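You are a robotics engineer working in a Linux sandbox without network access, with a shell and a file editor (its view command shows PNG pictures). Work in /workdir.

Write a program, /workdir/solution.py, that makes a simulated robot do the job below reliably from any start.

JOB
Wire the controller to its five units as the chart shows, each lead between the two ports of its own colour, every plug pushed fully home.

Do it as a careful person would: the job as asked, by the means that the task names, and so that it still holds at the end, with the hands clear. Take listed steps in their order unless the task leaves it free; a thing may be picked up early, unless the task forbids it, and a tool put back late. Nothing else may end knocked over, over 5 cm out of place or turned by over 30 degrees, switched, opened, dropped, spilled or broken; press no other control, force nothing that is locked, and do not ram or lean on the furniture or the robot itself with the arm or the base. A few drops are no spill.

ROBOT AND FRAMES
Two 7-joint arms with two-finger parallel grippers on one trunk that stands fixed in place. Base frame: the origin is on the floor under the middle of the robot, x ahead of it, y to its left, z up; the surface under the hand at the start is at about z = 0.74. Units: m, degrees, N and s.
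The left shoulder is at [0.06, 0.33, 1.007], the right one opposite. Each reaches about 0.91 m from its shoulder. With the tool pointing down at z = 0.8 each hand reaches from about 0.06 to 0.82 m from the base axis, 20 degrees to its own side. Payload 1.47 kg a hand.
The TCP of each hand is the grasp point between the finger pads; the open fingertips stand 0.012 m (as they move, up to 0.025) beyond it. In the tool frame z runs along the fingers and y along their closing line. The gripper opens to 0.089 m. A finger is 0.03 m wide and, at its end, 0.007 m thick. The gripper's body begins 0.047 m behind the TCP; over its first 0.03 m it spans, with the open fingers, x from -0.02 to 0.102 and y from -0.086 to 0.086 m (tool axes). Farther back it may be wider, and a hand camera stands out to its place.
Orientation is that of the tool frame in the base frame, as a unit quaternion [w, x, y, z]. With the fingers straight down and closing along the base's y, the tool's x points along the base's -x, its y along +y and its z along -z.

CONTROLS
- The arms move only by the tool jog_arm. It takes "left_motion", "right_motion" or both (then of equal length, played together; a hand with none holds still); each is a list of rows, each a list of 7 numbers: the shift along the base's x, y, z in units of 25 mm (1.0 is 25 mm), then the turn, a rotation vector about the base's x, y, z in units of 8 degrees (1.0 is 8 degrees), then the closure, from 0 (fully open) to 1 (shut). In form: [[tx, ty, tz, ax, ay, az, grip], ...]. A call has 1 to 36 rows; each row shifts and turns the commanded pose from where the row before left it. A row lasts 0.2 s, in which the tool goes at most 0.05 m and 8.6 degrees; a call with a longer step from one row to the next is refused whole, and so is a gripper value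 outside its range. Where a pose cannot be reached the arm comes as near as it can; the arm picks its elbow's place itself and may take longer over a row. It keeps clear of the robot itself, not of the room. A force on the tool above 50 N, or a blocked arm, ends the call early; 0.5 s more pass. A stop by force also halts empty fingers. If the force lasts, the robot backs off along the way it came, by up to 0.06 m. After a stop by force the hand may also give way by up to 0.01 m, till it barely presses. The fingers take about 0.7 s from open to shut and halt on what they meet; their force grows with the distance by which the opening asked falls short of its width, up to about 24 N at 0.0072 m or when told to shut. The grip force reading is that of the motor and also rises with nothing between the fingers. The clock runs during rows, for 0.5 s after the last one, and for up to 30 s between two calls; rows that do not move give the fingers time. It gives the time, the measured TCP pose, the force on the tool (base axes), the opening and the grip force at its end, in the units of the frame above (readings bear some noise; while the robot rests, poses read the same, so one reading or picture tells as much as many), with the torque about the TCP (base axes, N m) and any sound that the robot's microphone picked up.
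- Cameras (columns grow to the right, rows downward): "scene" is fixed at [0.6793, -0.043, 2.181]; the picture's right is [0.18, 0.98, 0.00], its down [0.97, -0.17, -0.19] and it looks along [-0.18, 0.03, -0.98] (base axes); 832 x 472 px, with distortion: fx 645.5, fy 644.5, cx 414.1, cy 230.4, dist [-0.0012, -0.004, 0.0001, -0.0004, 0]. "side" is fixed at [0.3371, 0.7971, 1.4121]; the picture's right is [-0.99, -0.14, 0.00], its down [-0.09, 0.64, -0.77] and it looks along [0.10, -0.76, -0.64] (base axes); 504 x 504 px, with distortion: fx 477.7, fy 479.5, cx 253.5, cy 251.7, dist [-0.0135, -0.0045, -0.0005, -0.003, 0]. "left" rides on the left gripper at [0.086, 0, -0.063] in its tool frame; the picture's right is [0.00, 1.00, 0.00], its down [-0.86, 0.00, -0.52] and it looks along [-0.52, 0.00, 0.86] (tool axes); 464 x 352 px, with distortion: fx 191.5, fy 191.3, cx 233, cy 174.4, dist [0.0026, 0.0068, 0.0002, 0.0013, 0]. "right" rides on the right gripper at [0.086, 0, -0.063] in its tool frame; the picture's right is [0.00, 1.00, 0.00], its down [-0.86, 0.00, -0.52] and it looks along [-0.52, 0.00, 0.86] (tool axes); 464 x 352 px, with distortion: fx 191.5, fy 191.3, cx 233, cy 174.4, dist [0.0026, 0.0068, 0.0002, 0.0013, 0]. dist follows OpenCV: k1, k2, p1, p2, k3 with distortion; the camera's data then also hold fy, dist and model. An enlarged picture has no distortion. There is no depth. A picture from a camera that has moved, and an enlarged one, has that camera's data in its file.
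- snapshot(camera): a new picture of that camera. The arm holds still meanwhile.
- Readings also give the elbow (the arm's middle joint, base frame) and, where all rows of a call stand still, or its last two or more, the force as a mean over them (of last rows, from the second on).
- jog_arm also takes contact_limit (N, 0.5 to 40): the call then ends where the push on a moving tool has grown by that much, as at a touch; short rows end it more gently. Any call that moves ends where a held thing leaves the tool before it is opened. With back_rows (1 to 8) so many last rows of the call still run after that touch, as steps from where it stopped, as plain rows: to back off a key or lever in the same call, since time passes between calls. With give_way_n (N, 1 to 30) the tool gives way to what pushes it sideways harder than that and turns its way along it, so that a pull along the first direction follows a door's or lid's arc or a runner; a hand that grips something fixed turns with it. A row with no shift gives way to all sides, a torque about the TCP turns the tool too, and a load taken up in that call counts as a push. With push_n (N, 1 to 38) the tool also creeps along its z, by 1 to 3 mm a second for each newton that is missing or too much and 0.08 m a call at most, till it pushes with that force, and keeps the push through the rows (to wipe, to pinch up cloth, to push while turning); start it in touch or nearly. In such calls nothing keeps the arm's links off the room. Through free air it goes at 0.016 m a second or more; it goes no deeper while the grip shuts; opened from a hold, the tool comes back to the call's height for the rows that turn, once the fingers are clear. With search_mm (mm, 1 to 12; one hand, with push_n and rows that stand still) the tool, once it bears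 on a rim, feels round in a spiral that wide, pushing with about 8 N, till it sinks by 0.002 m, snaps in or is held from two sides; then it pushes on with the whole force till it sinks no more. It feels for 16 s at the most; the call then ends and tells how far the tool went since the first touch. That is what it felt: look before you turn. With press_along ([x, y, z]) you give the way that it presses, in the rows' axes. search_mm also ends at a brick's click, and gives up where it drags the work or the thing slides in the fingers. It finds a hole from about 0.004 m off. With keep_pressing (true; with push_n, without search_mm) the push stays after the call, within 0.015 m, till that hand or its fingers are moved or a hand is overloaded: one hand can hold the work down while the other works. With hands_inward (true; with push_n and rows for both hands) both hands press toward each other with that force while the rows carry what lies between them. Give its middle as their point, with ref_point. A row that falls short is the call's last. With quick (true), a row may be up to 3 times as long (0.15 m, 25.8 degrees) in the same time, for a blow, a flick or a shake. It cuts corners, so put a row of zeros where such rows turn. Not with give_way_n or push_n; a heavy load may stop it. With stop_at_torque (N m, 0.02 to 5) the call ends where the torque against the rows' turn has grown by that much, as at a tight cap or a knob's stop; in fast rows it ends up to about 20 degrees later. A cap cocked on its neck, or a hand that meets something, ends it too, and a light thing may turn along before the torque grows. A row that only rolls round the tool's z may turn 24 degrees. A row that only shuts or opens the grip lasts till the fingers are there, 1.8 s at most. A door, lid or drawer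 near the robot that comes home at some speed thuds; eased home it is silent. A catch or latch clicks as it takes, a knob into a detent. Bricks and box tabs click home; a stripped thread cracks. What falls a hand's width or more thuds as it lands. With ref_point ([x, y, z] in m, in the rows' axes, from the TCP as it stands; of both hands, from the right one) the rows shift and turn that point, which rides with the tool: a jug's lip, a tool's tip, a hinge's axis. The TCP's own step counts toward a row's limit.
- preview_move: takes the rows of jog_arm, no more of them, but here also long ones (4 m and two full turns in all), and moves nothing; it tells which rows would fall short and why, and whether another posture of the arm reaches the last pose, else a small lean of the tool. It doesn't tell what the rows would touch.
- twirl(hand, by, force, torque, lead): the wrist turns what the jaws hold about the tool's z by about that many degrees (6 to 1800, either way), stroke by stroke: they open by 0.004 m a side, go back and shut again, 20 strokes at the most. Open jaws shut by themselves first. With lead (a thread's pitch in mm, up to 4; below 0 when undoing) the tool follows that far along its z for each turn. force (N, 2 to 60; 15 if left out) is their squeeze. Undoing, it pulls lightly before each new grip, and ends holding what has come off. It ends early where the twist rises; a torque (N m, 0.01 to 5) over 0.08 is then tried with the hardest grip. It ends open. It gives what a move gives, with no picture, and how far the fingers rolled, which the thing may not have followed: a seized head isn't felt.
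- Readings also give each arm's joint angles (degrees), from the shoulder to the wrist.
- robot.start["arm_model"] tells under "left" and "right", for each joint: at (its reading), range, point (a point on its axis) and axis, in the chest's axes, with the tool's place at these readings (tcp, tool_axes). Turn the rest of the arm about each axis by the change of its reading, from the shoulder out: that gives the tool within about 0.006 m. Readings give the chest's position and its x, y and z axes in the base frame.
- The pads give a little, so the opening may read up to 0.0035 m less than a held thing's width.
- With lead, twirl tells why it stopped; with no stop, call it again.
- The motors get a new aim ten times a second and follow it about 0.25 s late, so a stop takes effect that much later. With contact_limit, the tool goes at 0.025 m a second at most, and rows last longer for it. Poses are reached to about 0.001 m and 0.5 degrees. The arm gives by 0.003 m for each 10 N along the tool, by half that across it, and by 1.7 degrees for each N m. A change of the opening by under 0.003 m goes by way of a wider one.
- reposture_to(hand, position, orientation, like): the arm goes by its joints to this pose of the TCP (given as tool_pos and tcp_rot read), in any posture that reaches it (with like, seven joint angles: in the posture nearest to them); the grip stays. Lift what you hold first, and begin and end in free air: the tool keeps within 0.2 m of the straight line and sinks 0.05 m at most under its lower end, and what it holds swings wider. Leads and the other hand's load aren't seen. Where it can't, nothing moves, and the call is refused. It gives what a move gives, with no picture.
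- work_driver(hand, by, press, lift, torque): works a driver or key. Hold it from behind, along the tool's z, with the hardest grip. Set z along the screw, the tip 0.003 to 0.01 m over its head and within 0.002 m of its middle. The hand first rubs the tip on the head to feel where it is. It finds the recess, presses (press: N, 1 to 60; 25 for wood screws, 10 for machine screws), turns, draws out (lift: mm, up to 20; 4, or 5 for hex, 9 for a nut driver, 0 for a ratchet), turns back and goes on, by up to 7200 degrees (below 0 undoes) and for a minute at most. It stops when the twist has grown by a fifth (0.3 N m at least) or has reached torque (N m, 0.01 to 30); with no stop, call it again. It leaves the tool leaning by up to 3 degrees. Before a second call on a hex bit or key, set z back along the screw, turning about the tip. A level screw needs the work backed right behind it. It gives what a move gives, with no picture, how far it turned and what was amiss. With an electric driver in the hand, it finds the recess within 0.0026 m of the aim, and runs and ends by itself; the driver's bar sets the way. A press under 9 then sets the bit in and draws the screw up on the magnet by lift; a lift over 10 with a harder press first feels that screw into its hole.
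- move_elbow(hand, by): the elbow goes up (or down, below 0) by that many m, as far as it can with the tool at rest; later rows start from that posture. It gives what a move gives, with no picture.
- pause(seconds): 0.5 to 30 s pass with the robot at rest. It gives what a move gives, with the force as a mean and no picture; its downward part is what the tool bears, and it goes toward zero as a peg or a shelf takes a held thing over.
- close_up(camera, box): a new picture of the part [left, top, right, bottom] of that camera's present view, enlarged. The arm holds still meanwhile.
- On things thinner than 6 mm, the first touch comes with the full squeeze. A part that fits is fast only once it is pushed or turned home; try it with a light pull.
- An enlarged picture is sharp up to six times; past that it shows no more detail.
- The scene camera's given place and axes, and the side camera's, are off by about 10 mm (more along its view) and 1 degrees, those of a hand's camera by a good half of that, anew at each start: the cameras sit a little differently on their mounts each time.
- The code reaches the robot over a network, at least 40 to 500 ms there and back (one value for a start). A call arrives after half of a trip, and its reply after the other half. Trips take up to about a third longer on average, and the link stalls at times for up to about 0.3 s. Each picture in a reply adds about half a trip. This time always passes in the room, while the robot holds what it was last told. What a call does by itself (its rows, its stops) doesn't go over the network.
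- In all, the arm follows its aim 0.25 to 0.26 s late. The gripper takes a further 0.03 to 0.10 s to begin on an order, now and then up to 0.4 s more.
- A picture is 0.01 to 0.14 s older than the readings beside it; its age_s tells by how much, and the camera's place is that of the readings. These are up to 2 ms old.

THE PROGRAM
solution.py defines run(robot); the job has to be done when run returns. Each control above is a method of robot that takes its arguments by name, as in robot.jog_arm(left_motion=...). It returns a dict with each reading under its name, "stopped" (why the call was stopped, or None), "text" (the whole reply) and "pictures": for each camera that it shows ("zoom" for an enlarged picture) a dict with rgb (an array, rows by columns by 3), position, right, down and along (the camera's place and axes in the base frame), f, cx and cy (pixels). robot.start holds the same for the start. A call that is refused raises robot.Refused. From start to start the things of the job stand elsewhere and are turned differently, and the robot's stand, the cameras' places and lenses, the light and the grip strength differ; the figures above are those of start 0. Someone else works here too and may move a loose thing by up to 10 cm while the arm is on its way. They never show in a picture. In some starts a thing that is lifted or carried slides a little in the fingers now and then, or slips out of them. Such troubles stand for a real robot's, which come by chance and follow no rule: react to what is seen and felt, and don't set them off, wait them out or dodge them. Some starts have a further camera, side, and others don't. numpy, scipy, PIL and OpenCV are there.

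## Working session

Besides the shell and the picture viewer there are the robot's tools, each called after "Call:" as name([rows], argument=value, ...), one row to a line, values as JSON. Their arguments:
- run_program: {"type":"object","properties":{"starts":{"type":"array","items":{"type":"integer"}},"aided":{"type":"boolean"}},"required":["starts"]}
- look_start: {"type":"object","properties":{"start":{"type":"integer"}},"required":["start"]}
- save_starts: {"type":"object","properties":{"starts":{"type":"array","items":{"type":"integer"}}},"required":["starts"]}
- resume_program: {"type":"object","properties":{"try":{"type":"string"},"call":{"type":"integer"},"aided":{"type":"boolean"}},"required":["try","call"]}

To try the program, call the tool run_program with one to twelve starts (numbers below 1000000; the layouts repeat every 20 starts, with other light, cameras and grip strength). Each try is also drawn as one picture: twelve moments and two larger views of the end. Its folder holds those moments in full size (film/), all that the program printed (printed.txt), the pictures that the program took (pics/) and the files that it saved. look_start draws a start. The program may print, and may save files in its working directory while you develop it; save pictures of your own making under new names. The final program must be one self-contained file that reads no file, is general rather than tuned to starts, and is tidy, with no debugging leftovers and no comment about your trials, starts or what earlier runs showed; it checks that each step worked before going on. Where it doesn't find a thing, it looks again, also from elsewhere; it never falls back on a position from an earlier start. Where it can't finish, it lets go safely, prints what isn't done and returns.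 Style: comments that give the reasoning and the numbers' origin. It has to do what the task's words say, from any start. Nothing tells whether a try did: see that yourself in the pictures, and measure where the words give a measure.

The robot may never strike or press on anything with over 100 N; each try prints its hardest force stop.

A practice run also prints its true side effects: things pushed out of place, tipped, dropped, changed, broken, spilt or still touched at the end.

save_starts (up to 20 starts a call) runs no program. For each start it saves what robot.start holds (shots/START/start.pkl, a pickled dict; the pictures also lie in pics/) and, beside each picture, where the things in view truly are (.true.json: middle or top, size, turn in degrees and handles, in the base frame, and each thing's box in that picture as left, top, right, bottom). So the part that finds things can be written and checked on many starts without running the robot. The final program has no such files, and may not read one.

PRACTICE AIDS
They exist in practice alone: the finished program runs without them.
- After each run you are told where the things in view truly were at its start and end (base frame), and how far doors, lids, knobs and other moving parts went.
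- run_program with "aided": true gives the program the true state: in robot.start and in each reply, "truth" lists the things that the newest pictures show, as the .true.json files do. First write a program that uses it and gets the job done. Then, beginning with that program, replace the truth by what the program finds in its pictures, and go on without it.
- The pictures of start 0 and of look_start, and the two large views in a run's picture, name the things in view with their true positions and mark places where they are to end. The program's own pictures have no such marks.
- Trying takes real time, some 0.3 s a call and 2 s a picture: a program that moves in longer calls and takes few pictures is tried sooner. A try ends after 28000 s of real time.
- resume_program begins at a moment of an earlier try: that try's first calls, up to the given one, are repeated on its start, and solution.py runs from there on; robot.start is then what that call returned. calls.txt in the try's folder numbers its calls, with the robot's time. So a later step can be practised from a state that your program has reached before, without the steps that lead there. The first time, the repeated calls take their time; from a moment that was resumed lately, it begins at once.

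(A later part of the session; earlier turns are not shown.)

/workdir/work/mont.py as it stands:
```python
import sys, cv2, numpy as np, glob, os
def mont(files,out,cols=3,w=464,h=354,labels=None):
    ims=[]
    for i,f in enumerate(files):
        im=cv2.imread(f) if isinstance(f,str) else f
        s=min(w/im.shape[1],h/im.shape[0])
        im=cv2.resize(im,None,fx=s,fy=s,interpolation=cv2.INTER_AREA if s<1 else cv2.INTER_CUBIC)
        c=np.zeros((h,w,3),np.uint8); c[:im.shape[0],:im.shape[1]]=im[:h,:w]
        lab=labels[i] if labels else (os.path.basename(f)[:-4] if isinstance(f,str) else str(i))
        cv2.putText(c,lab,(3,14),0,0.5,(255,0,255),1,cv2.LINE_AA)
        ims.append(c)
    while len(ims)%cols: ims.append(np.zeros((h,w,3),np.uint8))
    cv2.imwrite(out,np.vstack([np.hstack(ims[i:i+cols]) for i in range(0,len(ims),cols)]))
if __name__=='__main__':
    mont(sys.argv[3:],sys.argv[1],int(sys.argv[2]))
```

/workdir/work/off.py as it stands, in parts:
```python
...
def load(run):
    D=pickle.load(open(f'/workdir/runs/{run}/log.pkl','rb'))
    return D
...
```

```bash
cd /workdir; cat work/dev.py work/e11.py work/summ.py work/pics.py work/off.py work/calls.py work/t_plan.py work/sub.py work/build.py
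```

```text
# ======== development only
import pickle, time, traceback
np.set_printoptions(suppress=True,precision=4,linewidth=200)
class Rec:
    def __init__(s,robot):
        s.r=robot; s.start=robot.start; s.Refused=robot.Refused; s.log=[]; s.truth=robot.start.get('truth'); s.f=open('dev.txt','w'); s.tag=''; s.t=0
    def note(s,*a):
        print(f'[{len(s.log)} t={s.t}]',*a,file=s.f,flush=True)
    def __getattr__(s,name):
        def call(**kw):
            try: r=getattr(s.r,name)(**kw)
            except s.r.Refused as x:
                s.note('REFUSED',name,str(x)[:200]); raise
            if 'truth' in r: s.truth=r['truth']
            s.t=r.get('t',s.t)
            e={k:v for k,v in r.items() if k not in('pictures','text')}
            e['extra']=[l for l in r['text'].split('\n') if not any(l.startswith(k) for k in ('t:','left_','right_','chest','truth','{','['))][:6]
            e['pictures']={k:{a:(cv2.imencode('.png',b)[1] if a=='rgb' else b) for a,b in p.items()} for k,p in r.get('pictures',{}).items()}
            s.log.append(dict(e,call=name,kw=kw,tag=s.tag))
            return r
        return call
    def save(s,**extra):
        pickle.dump(dict(log=s.log,**extra),open('log.pkl','wb'))
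def true_plugs(truth,col):
    out=[]
    for t in truth:
        if t['name']==col+' plug':
            yaw=t['yaw']+90
            out.append((np.array(t['centre'])-ahead(yaw)*(KINDS[col].tip-0.01)/2,yaw))
    return out
def rig_state(rig,hands):
    return dict(origin=rig.origin,heading=rig.heading,ports=[(p.colour,p.centre,p.heading,len(p.sightings)) for p in rig.ports],mounts={h.side:h.mount_error for h in hands})
def instrument(robot):
    g=globals()
    def wrapf(name,after):
        f=g[name]
        def w(*a,**k):
            r=f(*a,**k); after(r,*a,**k); return r
        g[name]=w
    def ud(rig,p): return f'({rig.left(p.centre):.3f},{rig.depth(p.centre):.3f},{wrap(p.heading-rig.heading):.0f}{"P" if p.port else ""})'
    wrapf('plan_leads',lambda r,rig,leads,*a: robot.note('PLAN',[(c,'wire' if p[0].port else ud(rig,p[0])) for c,p in r]))
    wrapf('plan_step',lambda r,rig,hands,leads,c,*a: robot.note('STEP',c,None if r is None else (r[0].side,ud(rig,r[1]),ud(rig,r[2]))))
    def method(name,after=None):
        f=getattr(Job,name)
        def w(self,*a,**k):
            old=robot.tag; robot.tag=name
            try: r=f(self,*a,**k)
            except Trouble as t:
                robot.note('TROUBLE in',name,t); raise
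            finally: robot.tag=old
            if after: after(self,r,*a)
            return r
        setattr(Job,name,w)
    def seen(self,leads,*a):
        robot.surveys.append((len(robot.log),None if not leads else {c:(l.line,[(p.centre,p.heading,bool(p.port)) for p in l.plugs]) for c,l in leads.items()}))
        robot.note('SEEN',None if not leads else ' '.join(c+''.join(ud(self.rig,p) for p in l.plugs)+'' for c,l in leads.items() if not l.wired))
    robot.surveys=[]
    method('look_over',seen)
    for n in ('take','grip','carry','release','lay_down','plug_in','secure'): method(n)
    method('find_covers',lambda self,r,leads: robot.note('COVERS',{c:l.covers for c,l in leads.items() if l.covers}))
    def exam(self,r,hand,hold,slack):
        l=hold.lean(); robot.note('HOLD',hold.colour,(hold.centre*1e3).round(1),l.round(1),hand.width,np.round(robot.fits[-2:],2))
    method('examine',exam)
    method('gap',lambda self,r,hand,port: robot.note('GAP',port.colour,None if r is None else round(r*1e3,2),round(max(robot.fits[-math.ceil(KINDS[port.colour].tip/0.008):]),2)))
    def pushed(self,r,hand,hold,port):
        robot.note('PUSHED',hold.colour,r,((hand.position-hold.tool_pose(seated(port))[0])*1e3).round(1),hand.read('ft_force'),[e.get('heard') for e in robot.log[-2:]])
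    method('push',pushed)
    robot.fits=[]
    wrapf('fit_plug',lambda r,*a: robot.fits.append(r[0]))
def restore(robot,run,side_pics=None):
    """job for a resumed try, from the rig that the earlier try measured"""
    st=RESUME['rig']
    class R: pass
    job=Job.__new__(Job); start=dict(robot.start); robot.start=dict(RESUME['start'],pictures={s:dict(p,rgb=np.zeros((352,464,3),np.uint8)) for s,p in RESUME['start']['pictures'].items()})
    job.__init__(robot); job.hands[0].readings.update(robot.pause(seconds=0.5))
    job.rig.origin=np.array(st['origin']); job.rig.heading=st['heading']; job.rig.ports=[Port(c,np.array(p),h) for c,p,h,n in st['ports']]
    for h in job.hands: h.mount_error=np.array(st['mounts'][h.side]); h.home=job.lookout(h,h.sign*0.3)
    return job
real_run=run
def run(robot):
    robot=Rec(robot); instrument(robot); jobs=[]; init=Job.__init__
    def keep(self,r): init(self,r); jobs.append(self)
    Job.__init__=keep
    out=[]
    globals()['print']=lambda *a,**k: (out.append(' '.join(map(str,a))) if 'file' not in k else __import__('builtins').print(*a,**k))
    try: real_run(robot)
    except Exception: traceback.print_exc(file=robot.f); robot.f.flush(); out.append('EXC')
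    for o in out: robot.note('OUT',o)
    __import__('builtins').print(len(out),out[-1])
    job=jobs[0]
    robot.snapshot(camera='scene')
    st={k:v for k,v in robot.start.items() if k.startswith(('left_','right_'))}; st['pictures']={s:{k:v for k,v in p.items() if k!='rgb'} for s,p in robot.start['pictures'].items()}
    robot.save(rig=rig_state(job.rig,job.hands),surveys=robot.surveys,start=st)
import sys,re
for run in sys.argv[1:]:
    print('==',run)
    for l in open(f'/workdir/runs/{run}/dev.txt'):
        l=l.rstrip()
        if ' SEEN ' in l and 'None' not in l: continue
        if ' PUSH ' in l:
            head,rest=l.split(' PUSH '); col,rest=rest.split(' ',1)
            ev=re.findall(r'(\S+)! (\w+)',rest)
            parts=rest.split('|')
            print(head,'PUSH',col,ev,'end',parts[0].split()[-1],'last',parts[-1].split()[-1]); continue
        print(re.sub(r"[' ]",'',l.split('] ',1)[1]).replace('STEP','  ').replace('0.','.').join([l.split(' ')[0]+' ','']) if l.startswith('[') else l)
import sys; sys.path.insert(0,'/workdir/work')
from off import *
# pics.py RUN from to [tag,...] [cols]
D=load(sys.argv[1]); a,b=int(sys.argv[2]),int(sys.argv[3]); tags=sys.argv[4].split(',') if len(sys.argv)>4 and sys.argv[4]!='-' else None
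ims=[];labs=[]
for i,e in list(enumerate(D['log']))[a:b]:
    if e['call'] in('close_up','snapshot') and (not tags or e['tag'] in tags):
        ims.append(pic(e)['rgb'][...,::-1].copy()); labs.append(f"{i+1} {e['tag']} {e['kw']['camera']}")
mont(ims,'/workdir/work/m.png',int(sys.argv[5]) if len(sys.argv)>5 else 3,labels=labs); print(len(ims))
# offline helpers
import sys,pickle,time,glob,json,os
sys.path.insert(0,'/workdir/work')
from lib import *
from mont import mont
np.set_printoptions(suppress=True,precision=3,linewidth=200)
def load(run):
    D=pickle.load(open(f'/workdir/runs/{run}/log.pkl','rb'))
    return D
def pic(e):
    p=dict(list(e['pictures'].values())[0]); p['rgb']=cv2.imdecode(p['rgb'],1); return p
def view(D,e):
    side=e['kw']['camera']; return View(pic(e),side,D['rig']['mounts'][side])
def getrig(D):
    r=Rig(); r.origin=D['rig']['origin']; r.heading=D['rig']['heading']; r.ports=[Port(c,p,h) for c,p,h,n in D['rig']['ports']]; return r
def bgr(v): return np.clip(np.exp(v.log)-4,0,255).astype(np.uint8)[...,::-1].copy()
def true_plugs(truth,col):
    out=[]
    for t in truth:
        if t['name']==col+' plug':
            yaw=t['yaw']+90
            out.append((np.array(t['centre'])-ahead(yaw)*(KINDS[col].tip-0.01)/2,yaw))
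    return out
import sys; sys.path.insert(0,'/workdir/work')
from off import *
D=load(sys.argv[1]); a=int(sys.argv[2]); b=int(sys.argv[3]) if len(sys.argv)>3 else None
for i,e in list(enumerate(D['log']))[a:b]:
    ex=[x[:230] for x in e['extra'] if 'joints allow' not in x and x.strip()]
    if e['call'] in('close_up','snapshot'): print(i+1,e['tag'],e['call'],e['kw']); continue
    h=e['kw'].get('hand') or ('left' if 'left_motion' in e['kw'] else 'right')
    if h+'_tool_pos' not in e: print(i+1,e['call'],ex); continue
    print(i+1,e['tag'],e['call'][:4],h[0],e['t'],e[h+'_tool_pos'],'F',e[h+'_ft_force'],'w',e[h+'_width'],np.round(e[h+'_joint angles']).astype(int) if '-j' in sys.argv else '',e['stopped'] or '',ex or '')
import sys; sys.path.insert(0,'/workdir/work')
from off import *
S=pickle.load(open('/workdir/shots/0/start.pkl','rb'))
class R: start=S
hands=[Hand(R,s,dict(S)) for s in ('left','right')]
for s in (0,2,18,19):
    D=load(f'010_start{s}'); rig=getrig(D); truth=json.load(open(f'shots/{s}/pics/000_scene.true.json'))['things']
    leads={c:sketch(c,[Plug(p,y) for p,y in true_plugs(truth,c)]) for c in KINDS}
    for lo,up in {0:[('red','grey'),('blue','grey')],2:[('red','yellow')],18:[('grey','blue')],19:[('red','grey')]}[s]: leads[lo].covers[up]=1
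    t=time.time(); steps=plan_leads(rig,leads); t=time.time()-t
    print(s,round(t,1),{c:[round(float(rig.left(p.centre)),2) for p in left_first(l,rig)] for c,l in leads.items()})
    for c,goals in steps:
        out=f'   {c} '+('wire' if goals[0].port else f'park {rig.left(goals[0].centre)-.052:.2f} {rig.depth(goals[0].centre):.2f}')
        for n in range(12):
            pl=left_first(leads[c],rig)
            if all(arrived(p,g) for p,g in zip(pl,goals)): break
            t=time.time(); h,p,to=plan_step(rig,hands,leads,c,goals,lambda h,p:0); t=time.time()-t
            out+=f' | {h.side[0]} {rig.left(p.centre):.2f}->{rig.left(to.centre):.2f},{"P" if to.port else round(rig.depth(to.centre),2)}'
            leads[c]=sketch(c,[to if q is p else q for q in pl])
        print(out,round(t,1))
def sub(p,*pairs):
    p='/workdir/'+p; s=open(p).read()
    for a,b in pairs:
        assert s.count(a)==1,(p,a,s.count(a))
        s=s.replace(a,b)
    open(p,'w').write(s)
import sys,glob
src=''.join(open(f).read() for f in sorted(glob.glob('/workdir/src/p*.py')))
open('/workdir/work/lib.py','w').write(src)
extra=''.join('\n'+open(f).read() for f in sys.argv[1:])
open('/workdir/solution.py','w').write(src.rstrip('\n')+'\n'+extra)
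compile(open('/workdir/solution.py').read(),'solution.py','exec')
```

```bash
cd /workdir; cat runs/014_start24/dev.txt | cut -c1-300; echo; head -70 runs/014_start23/dev.txt | cut -c1-330
```

```text
[31 t=47.9] OUT Giving up: a red port could not be measured.
[31 t=47.9] OUT Not done: the leads in red, blue, yellow, green, grey.

[58 t=99.6] SEEN red(0.093,0.122,-12)(0.192,0.100,-11) blue(-0.041,0.176,7)(-0.144,0.161,8) yellow(0.282,0.137,29)(0.376,0.171,28) green(-0.276,0.051,12)(-0.173,0.071,13) grey(0.020,0.129,18)(-0.079,0.098,17)
[61 t=99.6] COVERS {'red': {'yellow'}, 'yellow': {'red'}, 'grey': {'blue'}}
[61 t=99.6] PLAN [('yellow', '(0.454,0.100,0)'), ('red', 'wire'), ('blue', 'wire'), ('grey', '(0.004,0.270,0)'), ('green', 'wire'), ('grey', 'wire'), ('yellow', 'wire')]
[61 t=99.6] STEP yellow ('left', '(0.376,0.171,28)', '(0.454,0.100,4)')
[70 t=159.5] HOLD yellow [-2.6  0.1 23.9] [ 0.2 -0.7] 0.0158 [0.52 0.52]
[81 t=180.3] SEEN red(0.194,0.097,-31)(0.097,0.125,-32) blue(-0.041,0.176,7)(-0.145,0.161,7) yellow(0.285,0.095,8)(0.453,0.098,20) green(-0.276,0.051,12)(-0.174,0.071,13) grey(0.020,0.129,18)(-0.079,0.098,17)
[81 t=180.3] STEP yellow ('left', '(0.285,0.095,8)', '(0.350,0.100,-0)')
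[91 t=206.8] HOLD yellow [-2.2  0.1 22.6] [-0.1 -0.5] 0.0161 [0.56 0.56]
[102 t=227.1] SEEN red(0.196,0.095,-40)(0.097,0.125,-33) blue(-0.041,0.177,7)(-0.145,0.161,7) yellow(0.350,0.093,30)(0.451,0.100,28) green(-0.276,0.051,12)(-0.173,0.071,13) grey(0.020,0.129,18)(-0.079,0.098,17)
[104 t=227.1] COVERS {'red': {'yellow'}, 'grey': {'blue'}}
[104 t=227.1] PLAN [('yellow', '(0.454,0.100,0)'), ('red', 'wire'), ('blue', 'wire'), ('grey', '(0.004,0.270,0)'), ('green', 'wire'), ('grey', 'wire'), ('yellow', 'wire')]
[104 t=227.1] STEP yellow ('left', '(0.451,0.100,28)', '(0.454,0.100,0)')
[115 t=262.8] HOLD yellow [-1.8  0.  23.6] [ 0.1 -0.5] 0.0161 [0.52 0.53]
[126 t=283.3] SEEN red(0.196,0.095,-40)(0.097,0.125,-33) blue(-0.041,0.176,7)(-0.145,0.161,8) yellow(0.350,0.085,34)(0.453,0.101,18) green(-0.276,0.051,12)(-0.173,0.071,13) grey(0.020,0.129,18)(-0.079,0.098,16)
[128 t=283.3] COVERS {'red': {'yellow'}, 'grey': {'blue'}}
[128 t=283.3] PLAN [('yellow', '(0.454,0.100,0)'), ('red', 'wire'), ('blue', 'wire'), ('grey', '(0.004,0.270,0)'), ('green', 'wire'), ('grey', 'wire'), ('yellow', 'wire')]
[128 t=283.3] STEP yellow ('left', '(0.453,0.101,18)', '(0.454,0.100,0)')
[138 t=315.1] HOLD yellow [-2.3  0.2 23.3] [-0.2 -0.4] 0.0161 [0.55 0.55]
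[149 t=335.5] SEEN red(0.196,0.095,-40)(0.097,0.125,-33) blue(-0.042,0.177,7)(-0.145,0.161,8) yellow(0.349,0.085,34)(0.452,0.102,18) green(-0.276,0.051,12)(-0.174,0.071,13) grey(0.020,0.129,18)(-0.080,0.098,17)
[151 t=335.5] COVERS {'red': {'yellow'}, 'grey': {'blue'}}
[151 t=335.5] PLAN [('yellow', '(0.454,0.100,0)'), ('red', 'wire'), ('blue', 'wire'), ('grey', '(0.004,0.270,0)'), ('green', 'wire'), ('grey', 'wire'), ('yellow', 'wire')]
[151 t=335.5] STEP yellow ('left', '(0.452,0.102,18)', '(0.454,0.100,0)')
[162 t=371.8] HOLD yellow [-1.9 -0.3 23.2] [0.4 0.1] 0.016 [0.51 0.52]
[173 t=392.4] SEEN red(0.196,0.095,-40)(0.097,0.125,-33) blue(-0.042,0.176,7)(-0.145,0.161,8) yellow(0.349,0.085,34)(0.455,0.100,20) green(-0.276,0.051,12)(-0.173,0.071,13) grey(0.020,0.129,18)(-0.080,0.098,17)
[175 t=392.4] COVERS {'red': {'yellow'}, 'grey': {'blue'}}
[175 t=392.4] PLAN [('yellow', '(0.454,0.100,0)'), ('red', 'wire'), ('blue', 'wire'), ('grey', '(0.004,0.270,0)'), ('green', 'wire'), ('grey', 'wire'), ('yellow', 'wire')]
[175 t=392.4] STEP yellow ('left', '(0.455,0.100,20)', '(0.454,0.100,0)')
[185 t=427.5] HOLD yellow [-2.4  0.  23.5] [-0.  -0.7] 0.016 [0.54 0.54]
[196 t=447.8] SEEN red(0.196,0.095,-40)(0.097,0.125,-33) blue(-0.042,0.176,7)(-0.145,0.161,8) yellow(0.349,0.085,34)(0.453,0.102,19) green(-0.276,0.051,12)(-0.174,0.071,13) grey(0.020,0.129,18)(-0.080,0.098,17)
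[198 t=447.8] COVERS {'red': {'yellow'}, 'grey': {'blue'}}
[198 t=447.8] PLAN [('yellow', '(0.454,0.100,0)'), ('red', 'wire'), ('blue', 'wire'), ('grey', '(0.004,0.270,0)'), ('green', 'wire'), ('grey', 'wire'), ('yellow', 'wire')]
[198 t=447.8] STEP yellow ('left', '(0.453,0.102,19)', '(0.454,0.100,0)')
[207 t=478.2] HOLD yellow [-2.6  0.1 22.5] [ 0.1 -0.6] 0.0159 [0.54 0.55]
[218 t=498.4] SEEN red(0.196,0.095,-40)(0.098,0.125,-33) blue(-0.041,0.176,7)(-0.144,0.161,8) yellow(0.349,0.085,34)(0.453,0.100,20) green(-0.276,0.051,12)(-0.173,0.071,13) grey(0.021,0.129,18)(-0.079,0.098,17)
[220 t=498.4] COVERS {'red': {'yellow'}, 'grey': {'blue'}}
[220 t=498.4] PLAN [('yellow', '(0.454,0.100,0)'), ('red', 'wire'), ('blue', 'wire'), ('grey', '(0.004,0.270,0)'), ('green', 'wire'), ('grey', 'wire'), ('yellow', 'wire')]
[220 t=498.4] STEP yellow ('left', '(0.453,0.100,20)', '(0.454,0.100,0)')
[229 t=529.2] HOLD yellow [-1.3 -0.4 23.3] [ 0.1 -0.7] 0.0162 [0.51 0.51]
[240 t=549.5] SEEN red(0.196,0.095,-40)(0.098,0.125,-33) blue(-0.041,0.177,7)(-0.145,0.162,8) yellow(0.349,0.084,34)(0.454,0.100,20) green(-0.276,0.051,12)(-0.174,0.071,13) grey(0.020,0.129,18)(-0.079,0.099,17)
[242 t=549.5] COVERS {'red': {'yellow'}, 'grey': {'blue'}}
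[242 t=549.5] PLAN [('yellow', '(0.454,0.100,0)'), ('red', 'wire'), ('blue', 'wire'), ('grey', '(0.004,0.270,0)'), ('green', 'wire'), ('grey', 'wire'), ('yellow', 'wire')]
[242 t=549.5] STEP yellow ('left', '(0.454,0.100,20)', '(0.454,0.100,0)')
[252 t=579.9] HOLD yellow [-2.8 -0.1 22.9] [ 0.  -0.5] 0.016 [0.53 0.54]
[263 t=599.8] SEEN red(0.196,0.095,-40)(0.097,0.125,-33) blue(-0.042,0.177,7)(-0.145,0.162,8) yellow(0.350,0.084,33)(0.453,0.101,19) green(-0.276,0.051,12)(-0.173,0.071,13) grey(0.020,0.129,18)(-0.080,0.098,17)
[266 t=599.8] COVERS {'red': {'yellow'}, 'yellow': {'red'}, 'grey': {'blue'}}
[266 t=599.8] PLAN [('yellow', '(0.454,0.100,0)'), ('red', 'wire'), ('blue', 'wire'), ('grey', '(0.004,0.270,0)'), ('green', 'wire'), ('grey', 'wire'), ('yellow', 'wire')]
[266 t=599.8] STEP yellow ('left', '(0.453,0.101,19)', '(0.454,0.100,0)')
[275 t=658.2] HOLD yellow [-2.5 -0.1 22.7] [ 0.2 -0.5] 0.016 [0.54 0.54]
[286 t=679.0] SEEN red(0.196,0.095,-40)(0.098,0.125,-34) blue(-0.042,0.176,7)(-0.145,0.161,7) yellow(0.350,0.083,33)(0.455,0.100,18) green(-0.276,0.051,12)(-0.173,0.071,13) grey(0.020,0.129,18)(-0.080,0.098,17)
[288 t=679.0] COVERS {'red': {'yellow'}, 'grey': {'blue'}}
[288 t=679.0] PLAN [('yellow', '(0.454,0.100,0)'), ('red', 'wire'), ('blue', 'wire'), ('grey', '(0.004,0.270,0)'), ('green', 'wire'), ('grey', 'wire'), ('yellow', 'wire')]
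[288 t=679.0] STEP yellow ('left', '(0.455,0.100,18)', '(0.454,0.100,0)')
[298 t=714.5] HOLD yellow [-1.9  0.1 23. ] [-0.  -0.2] 0.0161 [0.53 0.53]
[309 t=734.6] SEEN red(0.196,0.095,-40)(0.098,0.125,-34) blue(-0.041,0.176,7)(-0.145,0.161,7) yellow(0.349,0.083,33)(0.454,0.100,18) green(-0.276,0.051,12)(-0.173,0.071,13) grey(0.020,0.129,18)(-0.079,0.098,17)
[311 t=734.6] COVERS {'red': {'yellow'}, 'grey': {'blue'}}
[311 t=734.6] PLAN [('yellow', '(0.454,0.100,0)'), ('red', 'wire'), ('blue', 'wire'), ('grey', '(0.004,0.270,0)'), ('green', 'wire'), ('grey', 'wire'), ('yellow', 'wire')]
[311 t=734.6] STEP yellow ('left', '(0.454,0.100,18)', '(0.454,0.100,0)')
[321 t=766.0] HOLD yellow [-2.4 -0.1 23.7] [-0.2 -0.4] 0.0158 [0.52 0.52]
[332 t=786.0] SEEN red(0.196,0.095,-40)(0.097,0.125,-34) blue(-0.042,0.176,7)(-0.145,0.161,8) yellow(0.350,0.083,33)(0.455,0.101,19) green(-0.276,0.051,12)(-0.173,0.071,13) grey(0.020,0.129,18)(-0.080,0.098,17)
[334 t=786.0] COVERS {'red': {'yellow'}, 'grey': {'blue'}}
[334 t=786.0] PLAN [('yellow', '(0.454,0.100,0)'), ('red', 'wire'), ('blue', 'wire'), ('grey', '(0.004,0.270,0)'), ('green', 'wire'), ('grey', 'wire'), ('yellow', 'wire')]
[334 t=786.0] STEP yellow ('left', '(0.455,0.101,19)', '(0.454,0.100,0)')
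[344 t=819.8] HOLD yellow [-2.   0.1 23. ] [ 0.4 -0.2] 0.0159 [0.53 0.53]
[355 t=840.2] SEEN red(0.196,0.095,-40)(0.097,0.125,-34) blue(-0.042,0.176,7)(-0.145,0.161,7) yellow(0.349,0.083,32)(0.452,0.102,18) green(-0.276,0.051,12)(-0.173,0.071,14) grey(0.020,0.129,18)(-0.080,0.098,17)
[357 t=840.2] COVERS {'red': {'yellow'}, 'grey': {'blue'}}
[357 t=840.2] PLAN [('yellow', '(0.454,0.100,0)'), ('red', 'wire'), ('blue', 'wire'), ('grey', '(0.004,0.270,0)'), ('green', 'wire'), ('grey', 'wire'), ('yellow', 'wire')]
[357 t=840.2] STEP yellow ('left', '(0.452,0.102,18)', '(0.454,0.100,0)')
[365 t=871.9] HOLD yellow [-2.3  0.2 23.2] [-0.1 -0.6] 0.016 [0.55 0.56]
[376 t=892.6] SEEN red(0.196,0.095,-40)(0.097,0.125,-34) blue(-0.042,0.176,7)(-0.145,0.161,7) yellow(0.349,0.083,32)(0.452,0.100,18) green(-0.276,0.051,12)(-0.173,0.071,14) grey(0.020,0.129,18)(-0.080,0.098,17)
[378 t=892.6] COVERS {'red': {'yellow'}, 'grey': {'blue'}}
```

```bash
cd /workdir; python3 work/pics.py 014_start23 54 130 look_over,find_covers 4
```

```text
19
```

View /workdir/work/m.png

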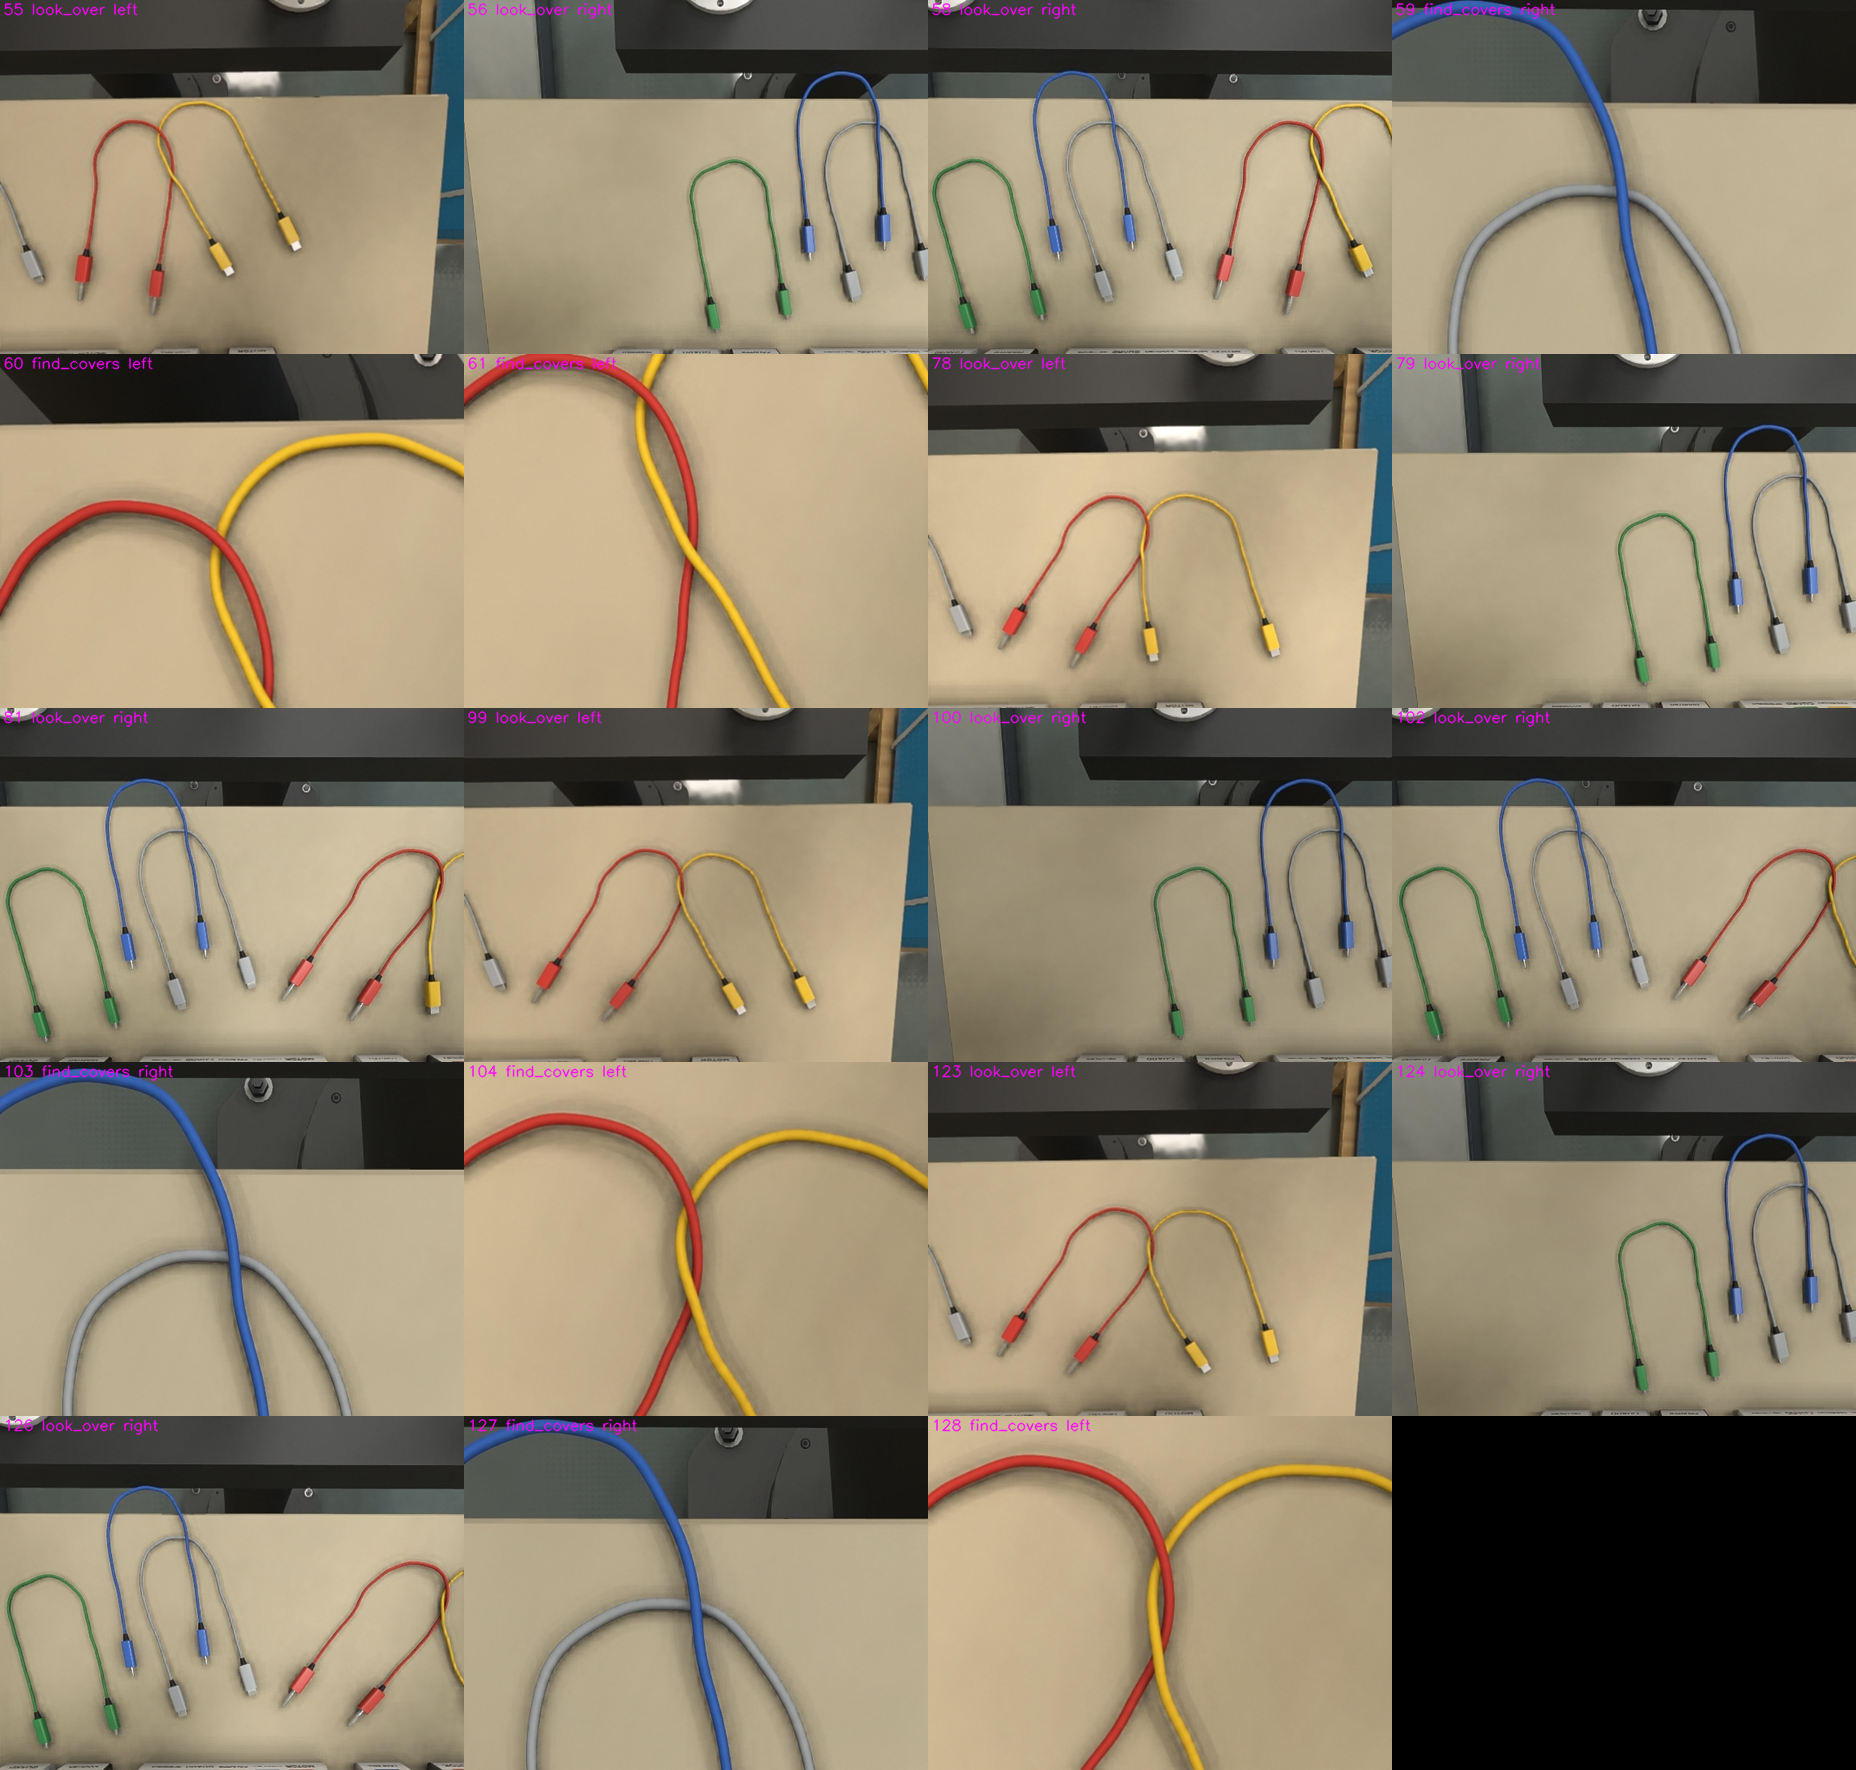

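```bash
cd /workdir; grep -v HOLD runs/014_start29/dev.txt | head -24 | cut -c1-260; echo; grep -v -e HOLD -e PUSHED -e GAP runs/014_start30/dev.txt | head -60 | cut -c1-260
```

```text
[62 t=98.4] SEEN red(0.087,0.109,-8)(0.189,0.092,-10) blue(-0.240,0.120,-5)(-0.137,0.108,-7) yellow(0.259,0.060,26)(0.351,0.108,28) green(-0.289,0.083,-3)(-0.393,0.090,-4) grey(0.015,0.113,-20)(-0.083,0.150,-22)
[64 t=98.4] COVERS {'red': {'yellow'}, 'yellow': {'red'}}
[64 t=98.4] PLAN [('yellow', '(0.454,0.100,0)'), ('red', 'wire'), ('blue', 'wire'), ('grey', '(-0.056,0.270,0)'), ('yellow', 'wire'), ('green', 'wire'), ('grey', 'wire')]
[64 t=98.4] STEP yellow ('left', '(0.351,0.108,28)', '(0.454,0.100,8)')
[83 t=170.9] SEEN red(0.087,0.109,-9)(0.200,0.102,-27) blue(-0.240,0.120,-5)(-0.137,0.108,-7) yellow(0.259,0.056,23)(0.453,0.101,35) green(-0.289,0.083,-3)(-0.393,0.090,-4) grey(0.015,0.113,-20)(-0.083,0.150,-22)
[83 t=170.9] STEP yellow ('left', '(0.259,0.056,23)', '(0.350,0.100,0)')
[103 t=212.9] SEEN red(0.260,0.117,-10)(0.090,0.108,-22) blue(-0.240,0.120,-5)(-0.137,0.108,-7) yellow(0.352,0.091,22)(0.442,0.112,33) green(-0.289,0.083,-3)(-0.393,0.090,-4) grey(0.015,0.113,-20)(-0.083,0.150,-22)
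[104 t=212.9] COVERS {'red': {'yellow'}}
[104 t=212.9] PLAN [('yellow', '(0.454,0.100,0)'), ('red', 'wire'), ('blue', 'wire'), ('grey', '(-0.056,0.270,0)'), ('yellow', 'wire'), ('green', 'wire'), ('grey', 'wire')]
[104 t=212.9] STEP yellow ('left', '(0.442,0.112,33)', '(0.454,0.100,0)')
[123 t=257.6] SEEN red(0.265,0.117,-19)(0.090,0.108,-22) blue(-0.240,0.120,-5)(-0.137,0.108,-7) yellow(0.351,0.087,31)(0.453,0.102,20) green(-0.289,0.083,-3)(-0.393,0.090,-4) grey(0.015,0.113,-20)(-0.083,0.150,-21)
[124 t=257.6] COVERS {'red': {'yellow'}}
[124 t=257.6] PLAN [('yellow', '(0.454,0.100,0)'), ('red', 'wire'), ('blue', 'wire'), ('grey', '(-0.056,0.270,0)'), ('yellow', 'wire'), ('green', 'wire'), ('grey', 'wire')]
[124 t=257.6] STEP yellow ('left', '(0.453,0.102,20)', '(0.454,0.100,0)')
[144 t=305.2] SEEN red(0.265,0.117,-19)(0.090,0.109,-22) blue(-0.240,0.120,-5)(-0.137,0.108,-7) yellow(0.352,0.086,31)(0.453,0.102,21) green(-0.289,0.084,-3)(-0.393,0.090,-4) grey(0.015,0.113,-20)(-0.083,0.151,-22)
[145 t=305.2] COVERS {'red': {'yellow'}}
[145 t=305.2] PLAN [('yellow', '(0.454,0.100,0)'), ('red', 'wire'), ('blue', 'wire'), ('grey', '(-0.056,0.270,0)'), ('yellow', 'wire'), ('green', 'wire'), ('grey', 'wire')]
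[145 t=305.2] STEP yellow ('left', '(0.453,0.102,21)', '(0.454,0.100,0)')
[164 t=351.1] SEEN red(0.265,0.117,-19)(0.090,0.108,-22) blue(-0.240,0.120,-5)(-0.137,0.108,-7) yellow(0.351,0.086,32)(0.453,0.101,21) green(-0.289,0.084,-3)(-0.393,0.090,-4) grey(0.014,0.113,-20)(-0.083,0.150,-22)
[165 t=351.1] COVERS {'red': {'yellow'}}
[165 t=351.1] PLAN [('yellow', '(0.454,0.100,0)'), ('red', 'wire'), ('blue', 'wire'), ('grey', '(-0.056,0.270,0)'), ('yellow', 'wire'), ('green', 'wire'), ('grey', 'wire')]
[165 t=351.1] STEP yellow ('left', '(0.453,0.101,21)', '(0.454,0.100,0)')
[184 t=397.6] SEEN red(0.265,0.116,-19)(0.090,0.108,-22) blue(-0.240,0.120,-5)(-0.137,0.108,-7) yellow(0.352,0.086,32)(0.452,0.102,21) green(-0.289,0.083,-3)(-0.393,0.090,-4) grey(0.015,0.113,-20)(-0.083,0.150,-22)
[185 t=397.6] COVERS {'red': {'yellow'}}

[60 t=107.1] SEEN red(0.008,0.096,0)(0.113,0.091,-3) blue(-0.013,0.183,-30)(-0.105,0.237,-31) yellow(0.362,0.160,-3)(0.258,0.168,-6) green(-0.319,0.093,1)(-0.214,0.094,2) grey(0.055,0.062,11)(0.151,0.112,12)
[65 t=107.1] COVERS {'red': {'blue', 'grey'}, 'grey': {'blue'}}
[65 t=107.1] PLAN [('blue', '(-0.056,0.270,0)'), ('green', 'wire'), ('grey', 'wire'), ('red', '(0.124,0.100,0)'), ('yellow', 'wire'), ('red', 'wire'), ('blue', 'wire')]
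[65 t=107.1] STEP blue ('right', '(-0.105,0.237,-31)', '(-0.160,0.270,-3)')
[86 t=164.7] SEEN red(0.008,0.096,0)(0.113,0.092,-2) blue(-0.019,0.185,-6)(-0.158,0.272,-3) yellow(0.362,0.160,-3)(0.258,0.168,-5) green(-0.319,0.093,1)(-0.214,0.093,2) grey(0.055,0.062,10)(0.151,0.112,12)
[86 t=164.7] STEP blue ('right', '(-0.019,0.185,-6)', '(-0.056,0.270,0)')
[106 t=213.6] SEEN red(0.009,0.095,0)(0.113,0.092,-2) blue(-0.056,0.271,0)(-0.160,0.270,-24) yellow(0.362,0.160,-2)(0.258,0.168,-6) green(-0.319,0.093,1)(-0.214,0.094,2) grey(0.055,0.062,10)(0.151,0.112,12)
[107 t=213.6] COVERS {'red': {'grey'}}
[107 t=213.6] PLAN [('green', 'wire'), ('grey', 'wire'), ('red', '(0.124,0.100,0)'), ('yellow', 'wire'), ('red', 'wire'), ('blue', 'wire')]
[107 t=213.6] STEP green ('right', '(-0.319,0.093,1)', '(-0.300,0.019,-0P)')
[133 t=275.8] SEEN red(0.008,0.096,0)(0.113,0.092,-1) blue(-0.056,0.271,-0)(-0.161,0.269,-24) yellow(0.362,0.160,-3)(0.258,0.168,-5) green(-0.300,0.019,-0P)(-0.214,0.094,2) grey(0.055,0.062,10)(0.151,0.112,12)
[133 t=275.8] STEP green ('right', '(-0.214,0.094,2)', '(-0.048,0.019,0P)')
[158 t=333.0] SEEN red(0.008,0.095,0)(0.113,0.092,-3) blue(-0.057,0.271,-1)(-0.161,0.269,-23) yellow(0.362,0.159,-3)(0.258,0.168,-5) grey(0.055,0.062,10)(0.151,0.112,13)
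[159 t=333.0] COVERS {'red': {'grey'}}
[159 t=333.0] PLAN [('grey', 'wire'), ('red', '(0.124,0.100,0)'), ('yellow', 'wire'), ('red', 'wire'), ('blue', 'wire')]
[159 t=333.0] STEP grey ('right', '(0.055,0.062,10)', '(-0.033,0.160,-7)')
[180 t=384.0] SEEN red(0.008,0.095,0)(0.113,0.092,-2) blue(-0.056,0.271,-1)(-0.159,0.271,-23) yellow(0.362,0.159,-3)(0.258,0.168,-5) grey(-0.033,0.157,-8)(0.151,0.112,13)
[180 t=384.0] STEP grey ('left', '(0.151,0.112,13)', '(0.067,0.130,0)')
[200 t=434.6] SEEN red(0.008,0.096,0)(0.113,0.092,0) blue(-0.057,0.271,-0)(-0.160,0.271,-23) yellow(0.362,0.160,-2)(0.258,0.168,-6) grey(-0.033,0.156,-16)(0.067,0.131,-7)
[200 t=434.6] STEP grey ('right', '(-0.033,0.156,-16)', '(-0.170,0.100,-15)')
[220 t=481.2] SEEN red(0.008,0.096,0)(0.112,0.092,0) blue(-0.058,0.271,-3)(-0.160,0.270,-22) yellow(0.362,0.160,-3)(0.258,0.168,-6) grey(0.065,0.124,26)(-0.169,0.101,-14)
[220 t=481.2] STEP grey ('right', '(0.065,0.124,26)', '(-0.096,0.019,0P)')
[244 t=536.0] SEEN red(0.009,0.096,0)(0.113,0.091,0) blue(-0.050,0.263,-3)(-0.159,0.271,-21) yellow(0.362,0.159,-3)(0.258,0.168,-7) grey(-0.096,0.019,0P)(-0.170,0.100,-12)
[244 t=536.0] STEP grey ('right', '(-0.170,0.100,-12)', '(-0.385,0.018,-0P)')
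[271 t=598.0] SEEN red(0.008,0.096,1)(0.112,0.092,0) blue(-0.051,0.263,-5)(-0.160,0.270,-21) yellow(0.362,0.160,-4)(0.258,0.168,-6)
[271 t=598.0] COVERS {}
[271 t=598.0] PLAN [('red', '(0.124,0.100,0)'), ('yellow', 'wire'), ('red', 'wire'), ('blue', 'wire')]
[271 t=598.0] STEP red ('left', '(0.112,0.092,0)', '(0.124,0.100,0)')
[293 t=646.6] SEEN red(0.009,0.096,0)(0.126,0.100,2) blue(-0.051,0.263,-5)(-0.158,0.271,-21) yellow(0.362,0.160,-3)(0.258,0.167,-5)
[293 t=646.6] COVERS {}
[293 t=646.6] PLAN [('red', '(0.124,0.100,0)'), ('yellow', 'wire'), ('red', 'wire'), ('blue', 'wire')]
[293 t=646.6] STEP red ('left', '(0.126,0.100,2)', '(0.124,0.100,0)')
[314 t=693.0] SEEN red(0.009,0.095,-0)(0.126,0.100,2) blue(-0.051,0.263,-5)(-0.159,0.270,-21) yellow(0.362,0.160,-2)(0.258,0.167,-5)
[314 t=693.0] COVERS {}
[314 t=693.0] PLAN [('red', '(0.124,0.100,0)'), ('yellow', 'wire'), ('red', 'wire'), ('blue', 'wire')]
[314 t=693.0] STEP red ('left', '(0.126,0.100,2)', '(0.124,0.100,0)')
[333 t=736.3] SEEN red(0.008,0.096,-0)(0.125,0.102,1) blue(-0.051,0.263,-5)(-0.159,0.270,-20) yellow(0.258,0.168,-4)(0.362,0.160,-3)
[333 t=736.3] COVERS {}
[333 t=736.3] PLAN [('red', '(0.124,0.100,0)'), ('yellow', 'wire'), ('red', 'wire'), ('blue', 'wire')]
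[333 t=736.3] STEP red ('left', '(0.125,0.102,1)', '(0.124,0.100,0)')
[352 t=779.6] SEEN red(0.009,0.096,-0)(0.125,0.100,1) blue(-0.051,0.263,-5)(-0.158,0.270,-20) yellow(0.258,0.168,-4)(0.362,0.160,-3)
[352 t=779.6] COVERS {}
[352 t=779.6] PLAN [('red', '(0.124,0.100,0)'), ('yellow', 'wire'), ('red', 'wire'), ('blue', 'wire')]
[352 t=779.6] STEP red ('left', '(0.125,0.100,1)', '(0.124,0.100,0)')
[371 t=825.0] SEEN red(0.008,0.095,-0)(0.125,0.101,2) blue(-0.051,0.263,-5)(-0.158,0.272,-20) yellow(0.258,0.167,-4)(0.362,0.160,-3)
[371 t=825.0] COVERS {}
[371 t=825.0] PLAN [('red', '(0.124,0.100,0)'), ('yellow', 'wire'), ('red', 'wire'), ('blue', 'wire')]
[371 t=825.0] STEP red ('left', '(0.125,0.101,2)', '(0.124,0.100,0)')
[390 t=869.1] SEEN red(0.009,0.096,-0)(0.124,0.101,1) blue(-0.051,0.263,-5)(-0.158,0.270,-19) yellow(0.258,0.167,-5)(0.362,0.159,-3)
[390 t=869.1] COVERS {}
[390 t=869.1] PLAN [('red', '(0.124,0.100,0)'), ('yellow', 'wire'), ('red', 'wire'), ('blue', 'wire')]
[390 t=869.1] STEP red ('left', '(0.124,0.101,1)', '(0.124,0.100,0)')
[409 t=911.6] SEEN red(0.008,0.096,-0)(0.125,0.101,2) blue(-0.051,0.263,-5)(-0.157,0.272,-20) yellow(0.258,0.168,-5)(0.362,0.159,-3)
[409 t=911.6] COVERS {}
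[409 t=911.6] PLAN [('red', '(0.124,0.100,0)'), ('yellow', 'wire'), ('red', 'wire'), ('blue', 'wire')]
[409 t=911.6] STEP red ('left', '(0.125,0.101,2)', '(0.124,0.100,0)')
[428 t=955.2] SEEN red(0.009,0.096,-0)(0.126,0.101,2) blue(-0.051,0.263,-5)(-0.158,0.270,-19) yellow(0.258,0.168,-4)(0.362,0.160,-3)
[428 t=955.2] COVERS {}
[428 t=955.2] PLAN [('red', '(0.124,0.100,0)'), ('yellow', 'wire'), ('red', 'wire'), ('blue', 'wire')]
[428 t=955.2] STEP red ('left', '(0.126,0.101,2)', '(0.124,0.100,0)')
```

```bash
cd /workdir; cat > work/t_first.py <<'E'
import sys; sys.path.insert(0,'/workdir/work')
from off import *
ims=[];labs=[]
for s in range(20):
    im=cv2.imread(f'/workdir/shots/{s}/pics/000_scene.png')
    T=json.load(open(f'/workdir/shots/{s}/pics/000_scene.true.json'))['things']
    b=np.array([t['box'] for t in T if t['name'].endswith('lead') or t['name'].endswith('plug')]) 
    x0,y0=b[:,:2].min(0)-8; x1,y1=b[:,2:].max(0)+8
    c=im[int(max(y0,0)):int(y1),int(max(x0,0)):int(x1)]
    c=cv2.resize(c,None,fx=460/c.shape[1],fy=460/c.shape[1],interpolation=cv2.INTER_CUBIC)
    o=np.zeros((260,464,3),np.uint8); o[:min(260,c.shape[0]),:c.shape[1]]=c[:260]
    ims.append(o); labs.append(str(s))
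mont(ims,'/workdir/work/m.png',4,labels=labs)
E
python3 work/t_first.py
```

```text
Traceback (most recent call last):
  File "/workdir/work/t_first.py", line 7, in <module>
    b=np.array([t['box'] for t in T if t['name'].endswith('lead') or t['name'].endswith('plug')])
                ~^^^^^^^
KeyError: 'box'
```

```bash
cd /workdir; python3 - <<'E'
import json
T=json.load(open('/workdir/shots/3/pics/000_scene.true.json'))
print(T.keys())
for t in T['things']: print(str(t)[:260])
E
```

```text
dict_keys(['time_s', 'things'])
{'name': 'red lead', 'centre': [0.33, 0.107, 0.744], 'corners': [[0.263, 0.08, 0.744], [0.418, 0.038, 0.748], [0.44, 0.137, 0.748], [0.267, 0.15, 0.746]], 'top_z': 0.748, 'box': [445, 193, 516, 277]}
{'name': 'red plug', 'centre': [0.476, 0.131, 0.748], 'size': [0.016, 0.016, 0.076], 'yaw': -100.0, 'tilt': 90, 'foot_top_z': [0.74, 0.756], 'box': [476, 277, 493, 311]}
{'name': 'red plug', 'centre': [0.453, 0.03, 0.748], 'size': [0.016, 0.016, 0.076], 'yaw': -103.0, 'tilt': 90, 'foot_top_z': [0.74, 0.756], 'box': [429, 255, 448, 287]}
{'name': 'blue lead', 'centre': [0.272, -0.17, 0.744], 'corners': [[0.198, -0.145, 0.744], [0.21, -0.212, 0.742], [0.379, -0.207, 0.746], [0.364, -0.104, 0.746]], 'top_z': 0.746, 'box': [338, 141, 395, 216]}
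{'name': 'blue plug', 'centre': [0.391, -0.1, 0.746], 'size': [0.013, 0.013, 0.06], 'yaw': -83.0, 'tilt': 90, 'foot_top_z': [0.74, 0.753], 'box': [381, 216, 389, 243]}
{'name': 'blue plug', 'centre': [0.406, -0.204, 0.746], 'size': [0.013, 0.013, 0.06], 'yaw': -82.0, 'tilt': 90, 'foot_top_z': [0.74, 0.753], 'box': [332, 211, 341, 238]}
{'name': 'yellow lead', 'centre': [0.3, 0.212, 0.743], 'corners': [[0.23, 0.214, 0.742], [0.264, 0.145, 0.742], [0.407, 0.211, 0.747], [0.372, 0.306, 0.747]], 'top_z': 0.747, 'box': [507, 193, 577, 271]}
{'name': 'yellow plug', 'centre': [0.397, 0.318, 0.747], 'size': [0.016, 0.014, 0.059], 'yaw': -63.0, 'tilt': 90, 'foot_top_z': [0.74, 0.754], 'box': [574, 266, 589, 295]}
{'name': 'yellow plug', 'centre': [0.431, 0.224, 0.747], 'size': [0.016, 0.014, 0.059], 'yaw': -61.0, 'tilt': 90, 'foot_top_z': [0.74, 0.754], 'box': [525, 271, 540, 299]}
{'name': 'green lead', 'centre': [0.379, -0.308, 0.743], 'corners': [[0.306, -0.288, 0.742], [0.322, -0.359, 0.742], [0.488, -0.34, 0.746], [0.468, -0.238, 0.746]], 'top_z': 0.746, 'box': [261, 169, 321, 246]}
{'name': 'green plug', 'centre': [0.493, -0.233, 0.746], 'size': [0.013, 0.013, 0.056], 'yaw': -79.0, 'tilt': 90, 'foot_top_z': [0.74, 0.753], 'box': [305, 246, 314, 272]}
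{'name': 'green plug', 'centre': [0.514, -0.335, 0.746], 'size': [0.013, 0.013, 0.056], 'yaw': -79.0, 'tilt': 90, 'foot_top_z': [0.74, 0.753], 'box': [255, 243, 265, 268]}
{'name': 'grey lead', 'centre': [0.331, -0.126, 0.743], 'corners': [[0.255, -0.113, 0.742], [0.276, -0.178, 0.742], [0.442, -0.146, 0.746], [0.412, -0.047, 0.746]], 'top_z': 0.746, 'box': [355, 168, 407, 245]}
{'name': 'grey plug', 'centre': [0.436, -0.039, 0.746], 'size': [0.017, 0.012, 0.055], 'yaw': -73.0, 'tilt': 90, 'foot_top_z': [0.74, 0.752], 'box': [403, 243, 412, 269]}
{'name': 'grey plug', 'centre': [0.467, -0.139, 0.746], 'size': [0.017, 0.012, 0.055], 'yaw': -73.0, 'tilt': 90, 'foot_top_z': [0.74, 0.752], 'box': [353, 245, 361, 271]}
```

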